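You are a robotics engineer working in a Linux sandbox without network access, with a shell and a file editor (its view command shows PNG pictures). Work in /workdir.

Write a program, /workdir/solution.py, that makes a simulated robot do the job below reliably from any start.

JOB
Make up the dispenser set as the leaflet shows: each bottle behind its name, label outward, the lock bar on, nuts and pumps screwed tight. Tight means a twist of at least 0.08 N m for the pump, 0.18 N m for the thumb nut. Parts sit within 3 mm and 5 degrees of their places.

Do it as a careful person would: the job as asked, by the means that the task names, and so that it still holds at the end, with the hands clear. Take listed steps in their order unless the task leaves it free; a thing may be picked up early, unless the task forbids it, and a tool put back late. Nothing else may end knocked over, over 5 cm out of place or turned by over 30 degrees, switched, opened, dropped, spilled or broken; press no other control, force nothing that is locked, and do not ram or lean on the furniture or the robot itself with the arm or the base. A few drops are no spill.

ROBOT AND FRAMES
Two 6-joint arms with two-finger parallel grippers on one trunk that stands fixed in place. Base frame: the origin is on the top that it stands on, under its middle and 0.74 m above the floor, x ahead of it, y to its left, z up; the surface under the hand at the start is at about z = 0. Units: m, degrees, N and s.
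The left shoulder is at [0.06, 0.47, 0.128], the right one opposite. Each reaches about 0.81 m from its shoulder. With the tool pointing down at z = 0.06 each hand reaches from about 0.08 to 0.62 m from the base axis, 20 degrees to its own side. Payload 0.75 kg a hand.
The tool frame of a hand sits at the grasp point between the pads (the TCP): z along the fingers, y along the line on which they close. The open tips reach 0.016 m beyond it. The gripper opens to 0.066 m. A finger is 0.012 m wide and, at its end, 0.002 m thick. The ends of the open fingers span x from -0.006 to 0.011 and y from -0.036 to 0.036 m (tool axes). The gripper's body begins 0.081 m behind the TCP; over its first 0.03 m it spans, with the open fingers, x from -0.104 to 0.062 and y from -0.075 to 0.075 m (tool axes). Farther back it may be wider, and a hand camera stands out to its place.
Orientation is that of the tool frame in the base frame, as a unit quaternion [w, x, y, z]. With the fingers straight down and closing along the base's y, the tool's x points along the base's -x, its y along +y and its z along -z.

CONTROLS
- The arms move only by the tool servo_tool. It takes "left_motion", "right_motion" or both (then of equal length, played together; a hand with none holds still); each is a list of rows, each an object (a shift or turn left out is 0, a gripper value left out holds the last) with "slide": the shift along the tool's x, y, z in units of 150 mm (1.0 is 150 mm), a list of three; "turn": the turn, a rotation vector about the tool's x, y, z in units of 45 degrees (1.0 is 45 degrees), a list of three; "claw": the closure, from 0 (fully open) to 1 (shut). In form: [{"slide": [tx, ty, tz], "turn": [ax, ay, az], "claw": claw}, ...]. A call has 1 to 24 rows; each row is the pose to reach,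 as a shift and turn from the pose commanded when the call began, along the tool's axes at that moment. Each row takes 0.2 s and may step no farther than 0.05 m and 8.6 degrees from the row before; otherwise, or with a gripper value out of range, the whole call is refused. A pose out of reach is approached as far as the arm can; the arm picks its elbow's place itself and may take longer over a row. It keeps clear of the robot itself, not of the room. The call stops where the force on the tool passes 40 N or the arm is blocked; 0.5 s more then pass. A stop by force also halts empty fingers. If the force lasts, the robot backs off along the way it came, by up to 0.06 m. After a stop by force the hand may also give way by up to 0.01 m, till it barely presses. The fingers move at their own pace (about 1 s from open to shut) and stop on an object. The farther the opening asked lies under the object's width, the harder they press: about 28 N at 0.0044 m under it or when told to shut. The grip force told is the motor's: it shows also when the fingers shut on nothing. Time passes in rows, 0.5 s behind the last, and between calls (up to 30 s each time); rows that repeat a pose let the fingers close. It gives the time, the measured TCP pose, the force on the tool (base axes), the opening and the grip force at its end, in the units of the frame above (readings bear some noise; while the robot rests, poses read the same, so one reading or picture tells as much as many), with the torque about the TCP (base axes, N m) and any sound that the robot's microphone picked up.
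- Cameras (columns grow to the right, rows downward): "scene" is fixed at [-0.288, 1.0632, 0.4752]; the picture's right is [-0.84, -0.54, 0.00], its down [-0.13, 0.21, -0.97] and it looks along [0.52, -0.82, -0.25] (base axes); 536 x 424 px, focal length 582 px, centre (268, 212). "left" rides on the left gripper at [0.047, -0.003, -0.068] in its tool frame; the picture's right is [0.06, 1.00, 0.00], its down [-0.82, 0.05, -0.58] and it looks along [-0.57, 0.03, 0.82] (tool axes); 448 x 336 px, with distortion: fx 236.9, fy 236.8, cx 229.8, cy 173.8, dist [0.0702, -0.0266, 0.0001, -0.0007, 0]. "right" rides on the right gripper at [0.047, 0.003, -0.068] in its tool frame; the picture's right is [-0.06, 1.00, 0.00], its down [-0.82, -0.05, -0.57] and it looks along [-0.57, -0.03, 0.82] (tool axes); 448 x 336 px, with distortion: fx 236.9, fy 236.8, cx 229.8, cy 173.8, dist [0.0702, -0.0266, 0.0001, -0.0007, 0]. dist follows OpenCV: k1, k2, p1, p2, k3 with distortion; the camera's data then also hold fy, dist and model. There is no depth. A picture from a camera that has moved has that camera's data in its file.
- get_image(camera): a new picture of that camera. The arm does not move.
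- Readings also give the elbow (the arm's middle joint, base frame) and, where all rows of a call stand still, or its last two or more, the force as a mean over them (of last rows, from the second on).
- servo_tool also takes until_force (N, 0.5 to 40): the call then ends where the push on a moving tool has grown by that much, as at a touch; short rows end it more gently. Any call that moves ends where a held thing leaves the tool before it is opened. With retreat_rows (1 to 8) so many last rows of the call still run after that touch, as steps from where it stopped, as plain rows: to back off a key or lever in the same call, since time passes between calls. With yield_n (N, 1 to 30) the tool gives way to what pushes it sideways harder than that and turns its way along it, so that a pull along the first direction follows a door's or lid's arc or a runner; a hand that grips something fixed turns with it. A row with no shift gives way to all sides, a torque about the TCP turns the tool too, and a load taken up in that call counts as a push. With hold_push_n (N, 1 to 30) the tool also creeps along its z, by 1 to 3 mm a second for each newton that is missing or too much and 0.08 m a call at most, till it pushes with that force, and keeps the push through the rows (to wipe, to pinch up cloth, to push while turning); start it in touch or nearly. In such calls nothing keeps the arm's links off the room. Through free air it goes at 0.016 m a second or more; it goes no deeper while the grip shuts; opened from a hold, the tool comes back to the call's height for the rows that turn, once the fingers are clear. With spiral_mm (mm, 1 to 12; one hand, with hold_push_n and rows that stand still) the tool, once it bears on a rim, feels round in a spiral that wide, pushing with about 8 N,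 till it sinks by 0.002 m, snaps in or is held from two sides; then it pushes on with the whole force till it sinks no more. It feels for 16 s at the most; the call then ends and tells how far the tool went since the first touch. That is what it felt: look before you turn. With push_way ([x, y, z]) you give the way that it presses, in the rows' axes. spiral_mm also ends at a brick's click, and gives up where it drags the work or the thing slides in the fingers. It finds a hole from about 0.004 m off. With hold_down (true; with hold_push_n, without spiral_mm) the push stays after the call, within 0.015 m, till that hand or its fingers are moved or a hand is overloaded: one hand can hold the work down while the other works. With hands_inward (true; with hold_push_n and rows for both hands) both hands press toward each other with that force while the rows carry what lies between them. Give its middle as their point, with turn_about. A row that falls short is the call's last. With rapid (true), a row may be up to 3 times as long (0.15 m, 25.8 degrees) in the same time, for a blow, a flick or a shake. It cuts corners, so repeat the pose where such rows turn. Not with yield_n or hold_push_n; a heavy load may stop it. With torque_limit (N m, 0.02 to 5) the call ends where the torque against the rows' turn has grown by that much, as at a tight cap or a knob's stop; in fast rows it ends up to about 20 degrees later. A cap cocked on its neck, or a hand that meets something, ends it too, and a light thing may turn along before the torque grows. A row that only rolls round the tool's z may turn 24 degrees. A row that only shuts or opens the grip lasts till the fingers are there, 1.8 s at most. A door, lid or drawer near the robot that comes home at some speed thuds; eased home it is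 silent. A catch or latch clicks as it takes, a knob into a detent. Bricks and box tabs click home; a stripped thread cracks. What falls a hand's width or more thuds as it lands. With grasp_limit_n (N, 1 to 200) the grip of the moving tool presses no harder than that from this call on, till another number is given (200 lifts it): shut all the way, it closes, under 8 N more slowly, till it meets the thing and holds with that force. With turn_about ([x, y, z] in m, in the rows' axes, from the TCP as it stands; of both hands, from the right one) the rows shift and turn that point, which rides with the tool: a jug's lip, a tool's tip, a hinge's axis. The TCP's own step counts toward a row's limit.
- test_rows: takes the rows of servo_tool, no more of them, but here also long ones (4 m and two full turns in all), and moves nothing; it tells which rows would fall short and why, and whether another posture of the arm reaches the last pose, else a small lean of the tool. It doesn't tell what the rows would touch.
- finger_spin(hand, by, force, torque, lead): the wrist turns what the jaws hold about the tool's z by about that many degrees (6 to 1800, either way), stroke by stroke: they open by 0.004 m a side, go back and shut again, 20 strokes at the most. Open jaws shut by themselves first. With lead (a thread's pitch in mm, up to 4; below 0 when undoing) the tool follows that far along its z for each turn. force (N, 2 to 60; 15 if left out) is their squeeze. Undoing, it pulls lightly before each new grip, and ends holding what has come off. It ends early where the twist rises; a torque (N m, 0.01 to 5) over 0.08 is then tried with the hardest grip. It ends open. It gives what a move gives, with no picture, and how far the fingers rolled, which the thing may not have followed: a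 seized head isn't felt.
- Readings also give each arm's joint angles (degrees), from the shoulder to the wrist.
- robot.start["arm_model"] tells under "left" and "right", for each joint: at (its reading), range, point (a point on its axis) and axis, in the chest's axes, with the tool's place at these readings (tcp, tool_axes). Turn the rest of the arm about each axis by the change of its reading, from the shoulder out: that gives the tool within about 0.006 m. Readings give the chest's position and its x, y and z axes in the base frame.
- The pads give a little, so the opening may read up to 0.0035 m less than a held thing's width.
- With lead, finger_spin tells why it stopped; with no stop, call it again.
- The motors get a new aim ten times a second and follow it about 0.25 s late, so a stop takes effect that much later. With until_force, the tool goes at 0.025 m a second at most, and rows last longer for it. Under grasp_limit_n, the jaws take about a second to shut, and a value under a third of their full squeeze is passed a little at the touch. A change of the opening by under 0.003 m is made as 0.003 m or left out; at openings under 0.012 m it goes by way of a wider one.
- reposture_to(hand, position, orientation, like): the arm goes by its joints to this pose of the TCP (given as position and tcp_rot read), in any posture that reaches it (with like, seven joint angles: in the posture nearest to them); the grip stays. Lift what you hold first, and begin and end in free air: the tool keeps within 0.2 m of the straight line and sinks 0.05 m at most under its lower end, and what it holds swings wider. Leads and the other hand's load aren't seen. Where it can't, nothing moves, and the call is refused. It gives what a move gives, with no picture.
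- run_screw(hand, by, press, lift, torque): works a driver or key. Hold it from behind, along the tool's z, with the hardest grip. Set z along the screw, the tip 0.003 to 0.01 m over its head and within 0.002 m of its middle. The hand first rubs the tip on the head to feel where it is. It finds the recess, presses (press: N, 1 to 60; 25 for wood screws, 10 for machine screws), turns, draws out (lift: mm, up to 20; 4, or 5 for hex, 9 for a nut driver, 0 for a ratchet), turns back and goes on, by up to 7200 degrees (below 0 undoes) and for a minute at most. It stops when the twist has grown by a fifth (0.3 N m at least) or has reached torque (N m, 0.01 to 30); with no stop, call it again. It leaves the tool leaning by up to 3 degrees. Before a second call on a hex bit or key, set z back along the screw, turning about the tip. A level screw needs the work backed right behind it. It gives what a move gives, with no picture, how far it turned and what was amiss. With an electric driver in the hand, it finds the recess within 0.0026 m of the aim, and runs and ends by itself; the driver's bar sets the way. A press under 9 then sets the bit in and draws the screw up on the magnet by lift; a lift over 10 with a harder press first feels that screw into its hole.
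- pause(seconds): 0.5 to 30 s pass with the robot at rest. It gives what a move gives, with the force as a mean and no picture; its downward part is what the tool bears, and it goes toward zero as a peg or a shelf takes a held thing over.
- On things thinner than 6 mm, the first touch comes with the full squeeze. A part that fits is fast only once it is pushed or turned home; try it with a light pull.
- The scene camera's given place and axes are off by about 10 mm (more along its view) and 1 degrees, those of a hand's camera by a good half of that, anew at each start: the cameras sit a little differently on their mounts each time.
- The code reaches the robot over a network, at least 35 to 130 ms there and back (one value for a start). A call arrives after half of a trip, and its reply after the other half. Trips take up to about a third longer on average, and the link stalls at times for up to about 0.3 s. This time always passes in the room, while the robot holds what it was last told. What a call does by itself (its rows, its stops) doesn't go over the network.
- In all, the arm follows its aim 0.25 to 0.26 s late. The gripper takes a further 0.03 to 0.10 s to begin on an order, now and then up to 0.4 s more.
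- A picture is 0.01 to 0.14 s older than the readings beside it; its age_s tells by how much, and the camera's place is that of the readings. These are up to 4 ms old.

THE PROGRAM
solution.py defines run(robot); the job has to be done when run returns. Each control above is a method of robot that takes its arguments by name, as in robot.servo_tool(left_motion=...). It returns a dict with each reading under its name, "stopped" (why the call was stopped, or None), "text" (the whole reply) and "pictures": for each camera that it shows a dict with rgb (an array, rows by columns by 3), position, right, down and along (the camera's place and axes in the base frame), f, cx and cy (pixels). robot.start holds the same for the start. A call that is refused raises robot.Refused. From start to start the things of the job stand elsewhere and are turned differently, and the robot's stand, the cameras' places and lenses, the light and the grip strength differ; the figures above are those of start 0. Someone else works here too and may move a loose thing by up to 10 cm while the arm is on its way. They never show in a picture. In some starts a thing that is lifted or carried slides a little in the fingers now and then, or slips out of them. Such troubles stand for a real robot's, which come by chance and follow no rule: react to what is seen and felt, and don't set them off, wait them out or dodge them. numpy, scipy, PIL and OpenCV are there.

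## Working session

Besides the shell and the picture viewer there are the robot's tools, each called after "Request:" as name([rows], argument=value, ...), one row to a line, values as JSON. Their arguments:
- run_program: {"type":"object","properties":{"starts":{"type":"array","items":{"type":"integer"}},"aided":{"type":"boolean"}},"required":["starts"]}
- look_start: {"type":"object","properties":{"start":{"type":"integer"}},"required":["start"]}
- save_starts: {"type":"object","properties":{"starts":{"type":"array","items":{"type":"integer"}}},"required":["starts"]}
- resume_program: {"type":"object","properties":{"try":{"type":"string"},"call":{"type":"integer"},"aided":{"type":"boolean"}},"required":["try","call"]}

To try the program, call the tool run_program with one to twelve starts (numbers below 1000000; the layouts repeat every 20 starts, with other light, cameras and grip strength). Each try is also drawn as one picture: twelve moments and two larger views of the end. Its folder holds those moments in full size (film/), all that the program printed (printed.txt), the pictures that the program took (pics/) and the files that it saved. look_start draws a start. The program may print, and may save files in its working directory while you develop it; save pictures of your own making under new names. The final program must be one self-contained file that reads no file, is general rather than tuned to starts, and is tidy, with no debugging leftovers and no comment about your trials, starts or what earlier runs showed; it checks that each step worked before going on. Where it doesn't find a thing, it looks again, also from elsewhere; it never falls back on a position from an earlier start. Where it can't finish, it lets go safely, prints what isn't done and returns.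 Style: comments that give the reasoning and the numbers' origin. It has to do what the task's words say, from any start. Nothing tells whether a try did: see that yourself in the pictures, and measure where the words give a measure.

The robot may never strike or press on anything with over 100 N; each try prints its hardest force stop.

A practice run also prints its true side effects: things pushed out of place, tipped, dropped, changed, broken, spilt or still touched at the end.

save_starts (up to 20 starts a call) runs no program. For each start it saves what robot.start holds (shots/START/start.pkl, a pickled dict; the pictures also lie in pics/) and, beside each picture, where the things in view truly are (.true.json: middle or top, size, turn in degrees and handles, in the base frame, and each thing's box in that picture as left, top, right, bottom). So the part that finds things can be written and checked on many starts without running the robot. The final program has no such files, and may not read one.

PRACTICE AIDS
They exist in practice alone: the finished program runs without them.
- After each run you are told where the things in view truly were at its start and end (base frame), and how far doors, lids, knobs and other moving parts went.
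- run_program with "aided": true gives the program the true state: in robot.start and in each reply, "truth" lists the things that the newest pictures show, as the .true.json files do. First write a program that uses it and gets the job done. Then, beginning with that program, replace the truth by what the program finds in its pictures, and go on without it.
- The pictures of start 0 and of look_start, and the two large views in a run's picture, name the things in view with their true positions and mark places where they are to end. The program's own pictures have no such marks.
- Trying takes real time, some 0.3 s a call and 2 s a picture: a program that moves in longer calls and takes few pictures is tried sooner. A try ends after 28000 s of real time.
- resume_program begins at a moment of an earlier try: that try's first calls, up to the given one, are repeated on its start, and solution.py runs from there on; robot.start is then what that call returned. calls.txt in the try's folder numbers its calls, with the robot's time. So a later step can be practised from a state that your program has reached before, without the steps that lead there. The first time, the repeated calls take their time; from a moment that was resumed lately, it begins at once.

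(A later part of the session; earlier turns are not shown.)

```bash
cd /workdir; cat dev/s60_scene.py dev/s70_moves.py dev/s80_stand.py
```

```text
# ---------------------------------------------------------------- looking

# The fingers leave the upper half of a hand's picture free. This ray (tool axes)
# goes through the middle of that half.
EYE = mm(47, 0, -68)
SIGHT = np.array([-np.sin(17 * DEG), 0, np.cos(17 * DEG)])
DRAWS = np.random.default_rng(0).standard_normal((1500, 6))
DRAWS[0] = 0


class Rest:
    """A way in which a part can lie: on a level of this height, or (None) on whatever it
    has fallen on; tipped and rolled by so many degrees; height (mm) and tilt so sure."""

    def __init__(self, kind, level=None, tilt=0, roll=0, sure=None):
        at = pose(turn=(tilt * DEG, 0, 0)) @ upright(0, 0, 0, roll * DEG)
        self.shape = kind.whole if tilt else kind.shape
        self.level, self.period = level, 2 * np.pi if tilt % 180 else kind.period
        # Its pose with its middle over the origin, and its lowest point on that.
        self.at = shifted(at, -np.r_[carry(at, kind.middle)[:2], carry(at, self.shape.skin)[:, 2].min()])
        height, slant = sure or ((2.5, 0.5) if level is not None else (5, 7))
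        back = adjoint(inverse(at))
        self.spread = back @ spread_of((20, 20, height), (slant, slant, 20)) @ back.T


# How each part lies at the start, and the ways in which parts were seen to fall.
USUAL = {BOTTLE: [Rest(BOTTLE, TRAY_FLOOR - 2 * MM)], BAR: [Rest(BAR, 20 * MM)], NUT: [Rest(NUT, TRAY_FLOOR - MM)],
         PUMP: [Rest(PUMP, RACK_TOP)], RACK: [Rest(RACK, TRAY_FLOOR, sure=(1, 0.5))]}
FALLEN = {BOTTLE: [Rest(BOTTLE, tilt=t) for t in (0, 90, 70, 110)],
          BAR: [Rest(BAR, tilt=t) for t in (0, 18)],
          NUT: [Rest(NUT, tilt=t) for t in (0, 45, 90, 135, 180)],
          PUMP: [Rest(PUMP)] + [Rest(PUMP, tilt=t, roll=r) for t in (70, 90, 108, 130) for r in (-80, 80)]}


class Scene:
    """The arms and the parts, and the means to find the parts in pictures."""

    def __init__(self, robot):
        self.belief = belief = Belief()
        self.left, self.right = self.arms = [Arm(robot, side, belief) for side in ("left", "right")]
        self.stand = Thing(belief, "stand", STAND, None)
        self.bottles = [Thing(belief, name + " bottle", BOTTLE, colour) for name, colour in
                        (("shampoo", "green"), ("conditioner", "white"), ("body wash", "orange"))]
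        self.bar = Thing(belief, "lock bar", BAR, "red wood")
        self.nuts = [Thing(belief, "thumb nut", NUT, "brass") for _ in range(2)]
        self.pumps = [Thing(belief, "pump", PUMP, "black") for _ in range(3)]
        self.rack = Thing(belief, "pump rack", RACK, "pine")
        self.things = [self.stand, *self.bottles, self.bar, *self.nuts, *self.pumps, self.rack]
        note("scene", scene=self)  #DEV

    def find_camera(self, view):
        """Find how the camera sits on the hand from the outline of the fingers."""
        arm, masked = view.arm, view.free
        view.free, view.maps = view.whole, {}
        expected, spread, _ = self.belief.between(arm.camera, arm.fingers)
        shape, steps = fingers(arm.opening), np.arange(-16, 17, 2) * MM
        starts = view.search(shape, [(expected, list(itertools.product(steps, repeat=3)))], best=4)
        fit = max((view.fit(shape, at, spread, 10, expected) for at in starts), key=lambda f: f.match)
        view.free, view.maps = masked, {}
        note("fit", view=view, name="fingers", shape=shape, fit=fit, ok=fit.match > 0.6)  #DEV
        if fit.match > 0.6:
            self.belief.learn(arm.camera, arm.fingers, fit)
        return fit.match > 0.6

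    def join(self, thing, joined=True):
        """Make a part that sits in its place one shape with the stand, or part it from that
        again. The stand alone is soon hidden, and all edges together give a surer fit."""
        thing.put(self.stand, thing.goal, spread_of(0.7, 1))
        thing.known, thing.placed = not joined, joined
        parts = [Group([part.kind.shape], part.goal) for part in self.things if part.placed]
        self.stand.kind = Kind([STAND.shape, *parts], STAND.heart / MM, 2 * np.pi)

    def screens(self, thing):
        """The other parts, as what may hide this one (in its frame)."""
        back = inverse(thing.pose)
        return [Group([other.kind.shape], back @ other.pose, shows=False)
                for other in self.things if other.known and other is not thing]

    def judge(self, view, thing, starts, reach, colour=None):
        """Fit the thing from each of these poses. Returns the best fit, rated from 0 to 1
        by its edges, how far it lies from what was expected, and its colour if asked."""
        expected, spread, _ = self.belief.between(view.arm.camera, thing)
        screens = Group(self.screens(thing) + [Mark(np.empty((0, 9)))])
        shape = Group([thing.shape, screens])
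        fits = [view.fit(shape, at, spread, reach, expected) for at in starts]
        for fit in fits:
            off = six(inverse(expected) @ fit.at)
            fit.surprise = off @ np.linalg.solve(spread, off)
            fit.rating = fit.match * fit.count / (fit.count + 4) / (1 + (fit.surprise / 50) ** 2)
            if colour:
                heart = thing.kind.heart
                heart = heart[~screens.hides(inverse(fit.at)[:3, 3], heart)]
                fit.share, count = view.share(colour, carry(fit.at, heart))
                # A label covers up to half of a bottle.
                fit.rating *= min(1, fit.share / 0.55) if count > 2 else 0.8
            fit.shape = shape  #DEV
        return max(fits, key=lambda fit: fit.rating)

    def refit(self, view, thing):
        """The best fit of the thing among the poses that it is likely to have."""
        expected, spread, _ = self.belief.between(view.arm.camera, thing)
        skin = thing.kind.shape.skin
        skin = skin[view.in_view(carry(expected, skin))[1]]
        starts = [expected]
        if len(skin) >= 10:
            # The factor is taken from the last row up, so that a turn brings its shift along.
            root = np.linalg.cholesky(spread[::-1, ::-1])[::-1, ::-1]
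            skin = skin[::len(skin) // 8]
            blur = np.array([view.project(carry(expected @ unsix(root @ d), skin)) for d in DRAWS[:20]]).std(0).max()
            if blur > 2.5:      # px; the fit alone might then settle on the wrong edges
                shifts = 1.4 * DRAWS[:int(min(25 * blur ** 2, 1500)), :3] @ (expected[:3, :3] @ root[:3, :3]).T
                turned = [expected @ unsix(1.2 * root[:, 3:] @ d[3:]) for d in DRAWS[:3 if thing.kind is NUT else 16]]
                starts += view.search(thing.shape, [(at, shifts) for at in turned], best=4)
        return self.judge(view, thing, starts, 10)

    def track(self, view, thing, least=0.5, fit=None):
        """Look for the thing where it should be, and learn from what is seen."""
        fit = fit or self.refit(view, thing)
        note("fit", view=view, name=thing.name, shape=fit.shape, fit=fit, ok=fit.rating > least, thing=thing)  #DEV
        if fit.rating > least:
            self.belief.learn(view.arm.camera, thing, fit)
        return fit.rating > least

    def supports(self, rest, near, radius, step):
        """Places within radius of near at which a part can lie in this way."""
        steps = np.arange(-radius, radius, step)
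        level = TRAY_FLOOR / 2 if rest.level is None else rest.level
        places = np.array([(near[0] + x, near[1] + y, level) for x in steps for y in steps])
        if rest.level is None:      # it may also have come to lie on another part
            skin = np.vstack([carry(t.pose, t.kind.shape.skin) for t in self.things if t.known])
            skin = skin[np.argsort(-skin[:, 2])]
            tops = skin[np.unique(np.floor(skin[:, :2] / (6 * MM)), axis=0, return_index=True)[1]]
            places = np.vstack([places, tops[np.abs(tops[:, :2] - near[:2]).max(1) < radius]])
        return places

    def candidates(self, view, thing, rest, near, radius):
        """Poses in the room, within radius of near, at which the picture may show the thing."""
        kind, back = thing.kind, inverse(view.pose)
        middle = carry(rest.at, kind.middle)
        # Steps of 4 px in place, and as much at the thing's ends in turn.
        step = np.clip(4 * length(carry(back, np.r_[near[:2], middle[2]])) / view.f[0], 2 * MM, 6 * MM)
        places = self.supports(rest, near, radius, step)
        pixels, keep = view.in_view(carry(back, places + middle))
        if thing.colour:
            mask = cv2.blur((view.coloured(thing.colour) & view.free).astype(np.float32), (17, 17)) > 0.2
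            i = np.rint(pixels[keep]).astype(int)
            keep[keep] = mask[i[:, 1], i[:, 0]]
        else:       # a large part may have its middle behind a finger
            keep[:] = True
        places = places[keep]
        reach = np.linalg.norm(carry(rest.at, rest.shape.skin)[:, :2], axis=1).max()
        yaws = np.linspace(0, rest.period, int(rest.period * reach / (2 * step)) + 1, endpoint=False)
        # The outline changes with the view, so it is worked out anew for each cell.
        cells = np.floor((places - np.r_[near[:2], 0]) / max(0.06, 2 * reach) + 0.5)
        trials = []
        for cell in np.unique(cells, axis=0):
            here = places[(cells == cell).all(1)]
            trials += [(back @ upright(*here.mean(0), yaw) @ rest.at, (here - here.mean(0)) @ back[:3, :3].T)
                       for yaw in yaws]
        return [view.pose @ at for at in view.search(rest.shape, trials, best=14 if rest.level is not None else 6)]

    def find(self, view, thing, rests, near, radius, least=0.55):
        """Look for the thing anywhere within radius of near, resting in one of these ways."""
        thing.known, best = False, (least, None, None, None)
        taken = [other.middle for other in self.things if (other.known or other.placed) and other.kind is thing.kind]
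        for rest in rests:
            for at in self.candidates(view, thing, rest, near, radius):
                thing.put(None, at, rest.spread)
                fit = self.judge(view, thing, [inverse(view.pose) @ at], 12, thing.colour)
                middle = carry(view.pose @ fit.at, thing.kind.middle)
                note("try", fit=fit, rest=rest)  #DEV
                if fit.rating > best[0] and all(length(middle - other) > 0.024 for other in taken):
                    best = fit.rating, fit, at, rest
        _, fit, at, rest = best
        if fit:
            thing.put(None, at, rest.spread)
            self.belief.learn(view.arm.camera, thing, fit)
            thing.known = True
        note("fit", view=view, name="find " + thing.name, shape=fit and fit.shape, fit=fit, ok=bool(fit), thing=thing)  #DEV
        return thing.known

    def clearance(self, T, opening, but=()):
        """How near a hand at T comes to the known parts, but for these."""
        back = inverse(T)
        return min([hand_clearance(carry(back @ thing.pose, thing.kind.skin), opening)
                    for thing in self.things if thing.known and thing not in but], default=1.0)


def vantage(point, heading, distance, lean=0.0):
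    """The hand's pose from which its camera sees this point from so far off."""
    T = hand_pose((0, 0, 0), heading, lean)
    return shifted(T, point - carry(T, EYE + distance * SIGHT))


# ---------------------------------------------------------------- getting about

HEADINGS = np.arange(0, 360, 15) * DEG


class Worker(Scene):
    """Moves that keep clear of the parts, and looks from where they can be seen."""

    def other(self, arm):
        return self.right if arm is self.left else self.left

    def ceiling(self, arm):
        """The height at which the hand, with what it holds, passes 0.02 m over everything."""
        tops = [carry(t.pose, t.kind.skin)[:, 2].max() for t in self.things if t.known and t is not arm.held]
        hang = carry(arm.held.at, arm.held.kind.skin)[:, 2].max() if arm.held else 0
        return max(tops + [RACK_TOP + 0.04]) + max(hang, 16 * MM) + 0.02

    def travel(self, arm, T, opening=None):
        """Go up, across and down to T; the other arm first gets out of the way."""
        if not self.other(arm).parked:
            self.park(self.other(arm))
        self.cross(arm, T, opening)

    def cross(self, arm, T, opening=None):
        height = self.ceiling(arm)
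        tip = arm.held.at[:3, 3] if arm.held else (0, 0, 0)
        ends = [arm.eased(raised(end, height), tip) for end in (arm.pose, T) if end[2, 3] < height - 0.004]
        arm.go(*ends, T, opening=opening)

    def park(self, arm):
        self.cross(arm, hand_pose((0.33, arm.sign * 0.32, max(0.24, self.ceiling(arm))), 0))

    def vantages(self, arm, point, heading, distance, lean=0.0):
        """Poses in reach and high enough from which to see a point, the best first."""
        height = self.ceiling(arm)
        for extra in (0, 12 * DEG, 24 * DEG):
            for turn in (0, 20, -20, 45, -45, 70, -70):
                T = raised(vantage(point, heading + turn * DEG, distance, lean + extra), height)
                if arm.solve(T) is not None:
                    yield T

    def look_at(self, arm, point, heading, distance, lean=0.0):
        """A picture of a point from about this heading, or None if it is out of sight."""
        for T in self.vantages(arm, point, heading, distance, lean):
            self.travel(arm, T)
            return arm.view()
        return None

    def outward(self, arm, point):
        """The heading from the arm's shoulder to a point."""
        return heading_of(point - arm.joints.shoulder)


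# ---------------------------------------------------------------- the stand

NUDGE = spread_of((1, 1, 0), (0, 0, 0.4))   # how far work on the stand may shift it
MAST_RADIUS = 0.05      # the foot of the camera mast, at the base's origin


class StandWork(Worker):
    def __init__(self, robot):
        super().__init__(robot)
        self.trays = np.empty((0, 3))   # points at which tray has been seen

    def calibrate(self, arm):
        """Find the camera on the hand; dark things behind the fingers can spoil a try."""
        view = arm.view(arm.robot.start["pictures"][arm.side])
        for heading in (-40, 0, -80, 40):
            if self.find_camera(view):
                return
            self.travel(arm, hand_pose((0.2, arm.sign * 0.12, 0.24), arm.sign * heading * DEG))
            view = arm.view()
        raise Trouble(f"the {arm.side} camera does not show its fingers")

    def track_stand(self, view):
        """Look for the stand where it was, unless it fits clearly better a little way off."""
        fit, steady = self.refit(view, self.stand), self.belief.cov.copy()
        if fit.rating < 0.55 or fit.surprise > 12:
            self.stand.loosen(25 * NUDGE)
            pushed = self.refit(view, self.stand)
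            note("pushed", steady=fit.rating, pushed=pushed.rating)  #DEV
            if pushed.rating > max(fit.rating + 0.04, 0.5):
                fit = pushed
            else:
                self.belief.cov = steady
        return self.track(view, self.stand, 0.45, fit)

    def find_stand(self, view, near):
        """Search the picture for the stand within 0.13 m of a place."""
        before, known = self.stand.pose, self.stand.known
        on_top = Rest(np.eye(4), self.stand.kind.period, height=0.7, tilt=0.15)
        if not self.find(view, self.stand, [on_top], near, 0.13):
            self.stand.put(None, before, on_top.spread)
            self.stand.known = known
            return False
        # Its shape is the same end for end; a shift by hand does not turn it right round.
        if abs(wrap(yaw_of(self.stand.pose) - yaw_of(before))) > 90 * DEG:
            self.stand.turn(np.pi)
        return True

    def survey_stand(self, arm, near, agreeing=2):
        """Look at the stand from several sides, till enough pictures in a row agree."""
        run = 0
        for turn, distance, lean in ((0, 0.36, 15), (-55, 0.3, 5), (45, 0.3, 15), (0, 0.27, 0),
                                     (-30, 0.42, 20), (25, 0.42, 20), (-70, 0.33, 10), (70, 0.33, 10)):
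            point = self.stand.middle if run else np.r_[near[:2], DECK]
            heading = self.outward(arm, point) + arm.sign * turn * DEG
            view = self.look_at(arm, point, heading, distance, lean * DEG)
            if view is None:
                continue
            if self.stand.known and self.track_stand(view):
                run += 1
                self.note_trays(view)
                if run >= agreeing:
                    return
            else:
                run = int(self.find_stand(view, point))
        raise Trouble("the stand was not found")

    def note_trays(self, view):
        blue = cv2.erode((view.coloured("blue") & view.free).astype(np.uint8), np.ones((5, 5), np.uint8))
        rays = view.ray(4 * np.argwhere(blue[::4, ::4])[:, ::-1]) @ view.arm.camera.pose[:3, :3].T
        eye, rays = view.arm.camera.pose[:3, 3], rays[rays[:, 2] < -0.5]
        points = eye + rays * (0.01 - eye[2]) / rays[:, 2:]
        self.trays = np.vstack([self.trays, points[(np.abs(points[:, 1]) < 0.2) & (points[:, 0] < 0.45)]])

    def spare_reach(self, at):
        """By how much the arms can do the job with upright hands on a stand at this pose.
        The left one brings the nuts to the posts, the right one the pumps to the pockets."""
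        return -max(arm.overreach(hand_pose(carry(at, (s * x, 0, 0.165)), 0))
                    for arm, x in ((self.left, POST), (self.right, PITCH)) for s in (-1, 1))

    def berth(self):
        """The best pose for the stand: in both arms' reach, clear of mast and trays."""
        def gap(at, points):
            local = np.abs(carry(inverse(at), points)[:, :2]) - mm(137, 40)
            return np.min(local.max(1), initial=1.0)

        def merit(at):
            # A tray may be brushed, and a few blue specks are not a tray.
            rooms = gap(at, np.zeros((1, 3))) - MAST_RADIUS - 0.005, gap(at, self.trays) + 0.005
            return min(self.spare_reach(at), max(min(rooms), 0.004)) + 0.1 * min(*rooms, 0.03)

        return max((upright(x, y, 0, yaw * DEG) for x in np.arange(0.2, 0.25, 0.005)
                    for y in np.arange(-0.01, 0.06, 0.005) for yaw in range(-10, 21, 5)), key=merit)

    def bring_stand(self):
        """The arms' reaches overlap only in a strip before the mast, so the stand is
        drawn there by its posts: it is too heavy to lift."""
        goal = self.berth()
        note("berth", goal=goal, spare=self.spare_reach(goal))  #DEV
        for _ in range(7):
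            at = self.stand.pose
            if self.spare_reach(at) > 0.003:
                return
            # The nearer post leads and the other trails; that one is then swung into line.
            ends = sorted((-POST, POST), key=lambda x: length(carry(at, (x, 0, 0)) - carry(goal, (-POST, 0, 0))))
            ways = [carry(goal, (to, 0, 0)) - carry(at, (x, 0, 0)) for x, to in zip(ends, (-POST, POST))]
            k = int(length(ways[0]) < 0.03 and length(ways[1]) > length(ways[0]))
            try:
                self.drag(ends[k], carry(goal, ((-POST, POST)[k], 0, 0)))
            except Trouble as trouble:
                note("trouble", text=str(trouble))  #DEV
                self.let_go()
                self.survey_stand(self.left, self.stand.middle)
        raise Trouble("the stand could not be brought within reach")

    def drag(self, end, to):
        """Take the post at this end low down, and draw it to a place."""
        stand = self.stand

        def grip(point, heading, height=0.066):     # the stud then ends 0.019 m under the palm
            return hand_pose((*point[:2], height), heading) @ pose(-PADS)

        post = carry(stand.pose, (end, 0, 0))
        arm = min(self.arms, key=lambda arm: max(arm.overreach(grip(p, 0)) for p in (post, to)))
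        inward = heading_of(stand.middle - post)
        headings = [h for h in sorted(HEADINGS, key=lambda h: abs(wrap(h - inward)))
                    if all(arm.solve(grip(p, h + d * DEG)) is not None for p in (post, to) for d in (-15, 15))]
        if not headings:
            raise Trouble("the stand is out of reach")
        heading = headings[0]
        self.travel(arm, arm.eased(grip(post, heading, self.ceiling(arm))), GAPE)
        if not self.track_stand(arm.view()):
            raise Trouble("the stand is no longer where it was seen")
        post = carry(stand.pose, (end, 0, 0))
        arm.go(arm.eased(grip(post, heading, 0.15)), grip(post, heading, 0.075), pace=0.02)
        arm.settle(grip(post, heading), 2.5 * MM)
        arm.set_fingers(0)
        if not 7 * MM < arm.opening < 14 * MM:
            raise Trouble("the fingers missed the post")
        try:
            # The arm gives some 0.03 m under the drag, so it is sent on by what is missing.
            aim = to
            for _ in range(4):
                arm.go(arm.eased(grip(aim, heading)), pace=0.012)
                missing = (to - carry(arm.pose, PADS)) * (1, 1, 0)
                if length(missing) < 4 * MM or length(aim + missing - to) > 0.06:
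                    break
                aim = aim + 0.9 * missing
        finally:
            self.let_go()
            # The other end has followed the post about as a trailer would.
            now, far = carry(arm.pose, PADS) * (1, 1, 0), carry(stand.pose, (-end, 0, 0))
            for s in np.linspace(0, 1, 20):
                hitch = post + s * (now - post)
                far = hitch + 2 * POST * unit(far - hitch)
            stand.put(None, upright(*(now + far) / 2, heading_of((now - far) * end)),
                      spread_of((8, 20, 0.7), (0.15, 0.15, 7)))
            note("dragged", at=stand.pose)  #DEV
        self.survey_stand(arm, stand.middle, 1)

    def let_go(self):
        for arm in self.arms:
            if arm.opening < GAPE - 5 * MM:
                arm.relax()
                arm.set_fingers(GAPE)
```

```bash
cd /workdir; cat dev/s84_hands.py dev/s86_bottles.py dev/s88_bar.py
```

```text
# ---------------------------------------------------------------- taking and carrying

def grip_at(x, z, heading, lean=0.0):
    """A hand's pose, in a part's frame, with the point between its pads at x, 0, z."""
    return hand_pose((x, 0, z), heading, lean) @ pose(-PADS)


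class Handling(StandWork):
    def sweep(self, arm, place):
        """Pictures of the surroundings of a place, from one side after another."""
        for turn, distance, lean in ((55, 0.3, 5), (95, 0.3, 5), (0, 0.27, 0), (-45, 0.3, 10),
                                     (-90, 0.3, 20), (20, 0.4, 15)):
            heading = self.outward(arm, place) + arm.sign * turn * DEG
            view = self.look_at(arm, np.r_[place[:2], 0.05], heading, distance, lean * DEG)
            if view is not None:
                yield view

    def sight(self, view, thing, place, radius):
        """See the thing where it was, or else search the picture for it."""
        return thing.known and self.track(view, thing, 0.45) or self.find(view, thing, RESTS[thing.kind], place, radius, 0.48)

    def choose_grip(self, arm, thing, grips, goal, opening):
        """The first of these grips that is in reach and clear both where the thing is and at its goal."""
        for grip in grips:
            ends = [arm.eased(at @ grip, grip_tip) for at in (thing.pose, goal) for grip_tip in [inverse(grip)[:3, 3]]]
            # The roll keeps 6 degrees in hand for the corrections to come.
            if all(arm.solve(T @ pose(turn=(0, 0, d * DEG))) is not None for T in ends for d in (-6, 0, 6)) \
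                    and self.clearance(ends[0], opening, but=[thing]) > 2 * MM:
                return grip
        raise Trouble(f"there is no way to take the {thing.name}")

    def grasp(self, arm, thing, width):
        """Shut the fingers; the pads' give makes them read up to 3.5 mm less than the width."""
        arm.set_fingers(0)
        note("gripped", opening=arm.opening, squeeze=arm.squeeze)  #DEV
        if not width - 4.5 * MM < arm.opening < width + 2 * MM:
            raise Trouble(f"the fingers missed the {thing.name}")

    def pick(self, arm, thing, grip, width, opening=GAPE, within=2 * MM):
        """Take the thing with the hand at grip in its frame, looking twice on the way down."""
        self.travel(arm, arm.eased(raised(thing.pose @ grip, self.ceiling(arm))), opening)
        for height in (0.03, 0):
            if not self.track(arm.view(), thing, 0.35):
                raise Trouble(f"the {thing.name} is no longer where it was seen")
            arm.go(shifted(thing.pose @ grip, height * UP), pace=0.02)
        arm.settle(thing.pose @ grip, within)
        self.grasp(arm, thing, width)
        if thing.parent is None:
            thing.home = thing.pose
        # The fingers centre the thing between them.
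        at = thing.seen_from(arm.hand)
        at[1, 3] = inverse(grip)[1, 3]
        thing.put(arm.hand, at, 0)
        arm.held, arm.grasp = thing, arm.opening
        self.allow_slide(arm, (1.5, 0.5, 1.5), (1.5, 1.5, 2))

    def put_back(self, arm, opening):
        """Stand the held thing where it was taken from, and let go."""
        thing = arm.held
        T = thing.home @ inverse(thing.at)
        self.travel(arm, shifted(T, 0.025 * UP))
        arm.settle(shifted(T, 0.012 * UP), 3 * MM)
        arm.go(shifted(T, -3 * MM * UP), pace=0.003)
        arm.relax()
        arm.set_fingers(opening)
        thing.put(None, thing.home, spread_of((4, 4, 1), (0.5, 0.5, 4)))
        arm.held = None
        arm.go(arm.eased(raised(arm.pose, self.ceiling(arm))), pace=0.02)

    def allow_slide(self, arm, shift, turn):
        """The held thing may have moved by so much (mm, degrees; tool axes) between the pads."""
        back = adjoint(inverse(arm.held.at) @ pose(PADS + mm(0, 0, 14)))
        arm.held.loosen(back @ spread_of(shift, turn) @ back.T)

    def check_hold(self, arm):
        """A picture, from which is learnt how the thing sits in the hand by now."""
        thing, view = arm.held, arm.view()
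        if arm.opening < arm.grasp - 4 * MM:
            raise Trouble(f"the {thing.name} has slipped out of the fingers")
        self.allow_slide(arm, (0.2, 0.1, 0.3), 0.2)
        fit, steady = self.refit(view, thing), self.belief.cov.copy()
        self.allow_slide(arm, (3, 0.3, 4), (0.7, 6, 1.5))
        slid = self.refit(view, thing)
        note("hold", steady=fit.rating, slid=slid.rating)  #DEV
        if slid.rating > fit.rating + 0.04:
            fit = slid
        else:
            self.belief.cov = steady
        self.track(view, thing, 0.35, fit)
        return view

    def hand_for(self, arm, goal, height=0.0, pivot=(0, 0, 0)):
        """The hand's pose that puts what it holds so high over a pose on the stand. If the
        hand has to lean for its reach, it does so about a pivot on the thing."""
        T = self.stand.pose @ shifted(goal, height * UP) @ inverse(arm.held.at)
        return arm.eased(T, carry(arm.held.at, pivot))

    def watch(self, arm):
        """Put the other hand where its camera sees the stand and the work from the side."""
        other = self.other(arm)
        across = wrap(yaw_of(self.stand.pose), np.pi) - other.sign * 90 * DEG
        for T in self.vantages(other, carry(self.stand.pose, (0, 0, 0.1)), across, 0.3, 35 * DEG):
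            return self.cross(other, T)

    def measure(self, arm):
        """Look, with the other hand too if it is watching, and tell how far the held thing's
        feet are from their places (stand axes)."""
        thing, other = arm.held, self.other(arm)
        arm.hand.loosen(spread_of(0.7, 0.2))    # in touch, the arm bends more than it reads
        seen = self.track_stand(self.check_hold(arm))
        if not other.parked:
            view = other.view()
            for hull in finger_hulls(arm.opening):
                view.cover(carry(arm.hand.seen_from(other.camera), hull))
            seen |= self.track_stand(view)
            self.track(view, thing)
        if not seen:
            raise Trouble("the stand is no longer where it was seen")
        return self.astray(thing)

    def astray(self, thing):
        off = carry(thing.seen_from(self.stand), thing.kind.feet) - carry(thing.goal, thing.kind.feet)
        note("measure", off=(off * 1000).round(1), turn=(six(thing.seen_from(self.stand) @ inverse(thing.goal))[3:] / DEG).round(1))  #DEV
        return off

    def bring(self, arm, height):
        """Lift what has just been taken, and carry it to this height over its place."""
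        arm.go(shifted(arm.pose, 0.03 * UP))
        self.check_hold(arm)
        self.travel(arm, self.hand_for(arm, arm.held.goal, height))
        self.watch(arm)
        self.measure(arm)

    def enter(self, arm, hover, rim, bevel, radii, twist=0.0):
        """Get the held thing past a rim that lies so far over its place. It will not slide
        on the flat, but off a bevel it does when stirred. So it is set down, and lifted
        again with a better aim unless it has landed within the bevel's width."""
        thing = arm.held
        # On touching, the soft arm splays outward by about 1 mm.
        splay = unit((self.stand.pose @ thing.goal)[:2, 3] - arm.joints.shoulder[:2])
        allowance = -1 * MM * splay @ self.stand.pose[:2, :3]
        for attempt in range(10):
            aim = shifted(thing.goal, allowance * (1, 1, 0))
            arm.go(self.hand_for(arm, aim, hover + 4 * MM), pace=0.008)
            self.measure(arm)
            arm.settle(self.hand_for(arm, aim, hover), 1 * MM, carry(thing.at, thing.kind.feet), 5)
            arm.go(self.hand_for(arm, aim, rim - 5 * MM), pace=0.002)
            off = landing = self.measure(arm)
            if off[:, 2].max() > rim - 5 * MM and np.abs(off[:, :2]).max() < bevel:
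                arm.stir(radii, 6 * MM, twist)
                off = self.measure(arm)
            if off[:, 2].max() < rim - 5 * MM and np.abs(off[:, :2]).max() < 4 * MM:
                return
            allowance = np.clip(allowance - 0.6 * landing.mean(0), -4 * MM, 4 * MM)
        raise Trouble(f"the {thing.name} does not go in")

    def seat(self, arm):
        """Lower what has entered to its place; stirring frees it where it binds."""
        arm.go(self.hand_for(arm, arm.held.goal, -2 * MM), pace=0.004)
        for _ in range(4):
            if self.measure(arm)[:, 2].max() < 2.5 * MM:
                return
            arm.stir((3 * MM, 2 * MM), 4 * MM)
        raise Trouble(f"the {arm.held.name} does not go right down")

    def release(self, arm, opening):
        """Let go of what stands on the stand by now, go straight up, and look at it."""
        thing = arm.held
        arm.relax()
        arm.set_fingers(opening)
        thing.attach(self.stand, spread_of((1, 1, 3), 1))
        arm.held = None
        arm.go(arm.eased(raised(arm.pose, self.ceiling(arm))), pace=0.02)
        arm.hand.loosen(WANDER)
        self.stand.loosen(NUDGE)
        seen = False
        for view in (self.other(arm).view(), arm.view()):
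            seen |= self.track_stand(view) and self.track(view, thing)
        if not seen or (np.abs(self.astray(thing)) > mm(4, 4, 3)).any():
            raise Trouble(f"the {thing.name} does not sit in its place")
        self.join(thing)


# ---------------------------------------------------------------- names and bottles

NAME_PLATE = np.array(list(itertools.product(range(-24, 25, 3), (-40,), (14, 17, 20, 23, 26)))) * MM
LABEL = np.array([[(x, -24, z) for x in range(-13, 14, 2)] for z in range(42, 76)]) * MM


class BottleWork(Handling):
    def read_names(self):
        """Find the side that bears the names. Each name's plate has its bottle's colour."""
        stand = self.stand
        for lean, arm in itertools.product((25, 35, 15), self.arms):
            view = self.look_at(arm, stand.middle, -arm.sign * 90 * DEG, 0.25, lean * DEG)
            if view is None or not self.track_stand(view):
                continue
            if arm.camera.seen_from(stand)[1, 3] > 0:
                stand.turn(np.pi)
            # The top's glow tints this face, so the plates are compared with the wood
            # beside them: green is about 0.15 less red, orange 0.25 more.
            at = stand.seen_from(arm.camera)
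            *plates, wood = [view.redness(carry(at, NAME_PLATE + (x, 0, 0))) for x in (-PITCH, 0, PITCH, 0.11)]
            note("names", plates=np.array(plates) - wood)  #DEV
            green, orange = np.argmin(plates), np.argmax(plates)
            if plates[green] < wood - 0.06 and plates[orange] > wood + 0.08:
                for bottle, k in zip(self.bottles, (green, 3 - green - orange, orange)):
                    bottle.goal = pose(((k - 1) * PITCH, 0, POCKET_FLOOR))
                return
        raise Trouble("the names on the stand were not found")

    def lettering(self, view, bottle):
        """For each face in sight, by its turn from the front: how much darker the line
        of the name (0.058 m up) is than the blank lines over and under it."""
        at, screens, found = bottle.seen_from(view.arm.camera), Group(self.screens(bottle)), {}
        eye = inverse(at)[:3, 3]
        for turn in np.arange(4) * np.pi / 2:
            face = upright(0, 0, 0, turn)
            points = carry(face, LABEL)
            pixels, shown = view.in_view(carry(at, points))
            shown &= ~screens.hides(eye, points.reshape(-1, 3)).reshape(shown.shape)
            columns = shown.all(0)
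            if unit(eye - points.mean((0, 1))) @ face[:3, 1] > -0.12 or columns.mean() < 0.5:
                continue
            lines = cv2.remap(view.tones[..., 0].copy(), pixels.astype(np.float32), None, cv2.INTER_LINEAR)
            lines = np.convolve(lines[:, columns].mean(1), np.ones(3) / 3, "valid")
            found[turn] = max(1 - lines[k] / min(lines[:k].max(), lines[k:].max()) for k in range(10, 22))
        note("lettering", name=bottle.name, faces={round(t / DEG): round(float(v), 3) for t, v in found.items()})  #DEV
        return found

    def find_label(self, view, bottle):
        """Take the face on which the picture shows the label for the bottle's front."""
        faces = self.lettering(view, bottle)
        if max(faces.values(), default=0) < 0.12:
            return False
        bottle.turn(max(faces, key=faces.get))
        return True

    def locate_bottle(self, bottle):
        place = bottle.middle if bottle.known else np.array([0.36, 0.33, 0])
        for view in self.sweep(self.left, place):
            for other in self.bottles:
                if other is not bottle and not (other.known or other.placed):
                    self.sight(view, other, place, 0.2)
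            if self.sight(view, bottle, place, 0.2) and self.find_label(view, bottle):
                return
        raise Trouble(f"the {bottle.name} was not found")

    def set_bottle(self, bottle):
        arm, goal = self.left, bottle.goal
        self.locate_bottle(bottle)
        # The tips go 0.018 m under the shoulder, no more, so as to fit between two bottles.
        # Looking across the stand, the camera sees it on both sides of the bottle.
        grips = [grip_at(0, BOTTLE_SHOULDER - 2 * MM, h * DEG) for h in (90, -90, 0, 180)]
        self.pick(arm, bottle, self.choose_grip(arm, bottle, grips, self.stand.pose @ goal, GAPE), 48 * MM)
        self.bring(arm, 0.06)
        self.enter(arm, 28 * MM, DECK - POCKET_FLOOR, 2.2 * MM, (6 * MM, 3 * MM))
        self.seat(arm)
        self.release(arm, 55 * MM)


# ---------------------------------------------------------------- the lock bar

class BarWork(BottleWork):
    def survey_rack(self, wanted):
        """Find the wanted part on the right tray, and what stands in the way there."""
        place, things = np.array([0.36, -0.24, 0]), [self.rack, self.bar, *self.pumps]
        things = [thing for thing in things if thing.parent is None]
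        for count, view in enumerate(self.sweep(self.right, place)):
            for thing in things:
                if not thing.known:
                    self.find(view, thing, RESTS[thing.kind], place, 0.2, 0.5)
            if all(thing.known for thing in things) or wanted.known and count >= 3:
                return
        raise Trouble(f"the {wanted.name} was not found")

    def set_bar(self):
        arm, bar = self.right, self.bar
        self.survey_rack(bar)
        if abs(wrap(yaw_of(bar.pose) - yaw_of(self.stand.pose))) > 90 * DEG:
            bar.turn(np.pi)
        bar.goal = pose((0, 0, BAR_SEAT))
        # The tips end flush with its underside, where they will come between two bottles.
        grips = [grip_at(x * MM, 16 * MM, h * DEG) for x in (33, -33, 99, -99) for h in (0, 180)]
        note("clear", c=np.array([self.clearance(bar.pose @ g, 56 * MM, [bar]) for g in grips]))  #DEV
        grips.sort(key=lambda g: (-min(self.clearance(bar.pose @ g, 56 * MM, [bar]), 8 * MM), (bar.pose @ g)[0, 0] > 0))
        self.pick(arm, bar, self.choose_grip(arm, bar, grips, self.stand.pose @ bar.goal, 56 * MM), 44 * MM, 56 * MM)
        self.bring(arm, 0.05)
        # The necks stand 0.027 m over its seat and guide it to the studs.
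        self.enter(arm, 34 * MM, STUD_TIP - BAR_SEAT, 4 * MM, (3 * MM, 2 * MM), 1 * DEG)
        self.seat(arm)
        self.release(arm, 56 * MM)
```

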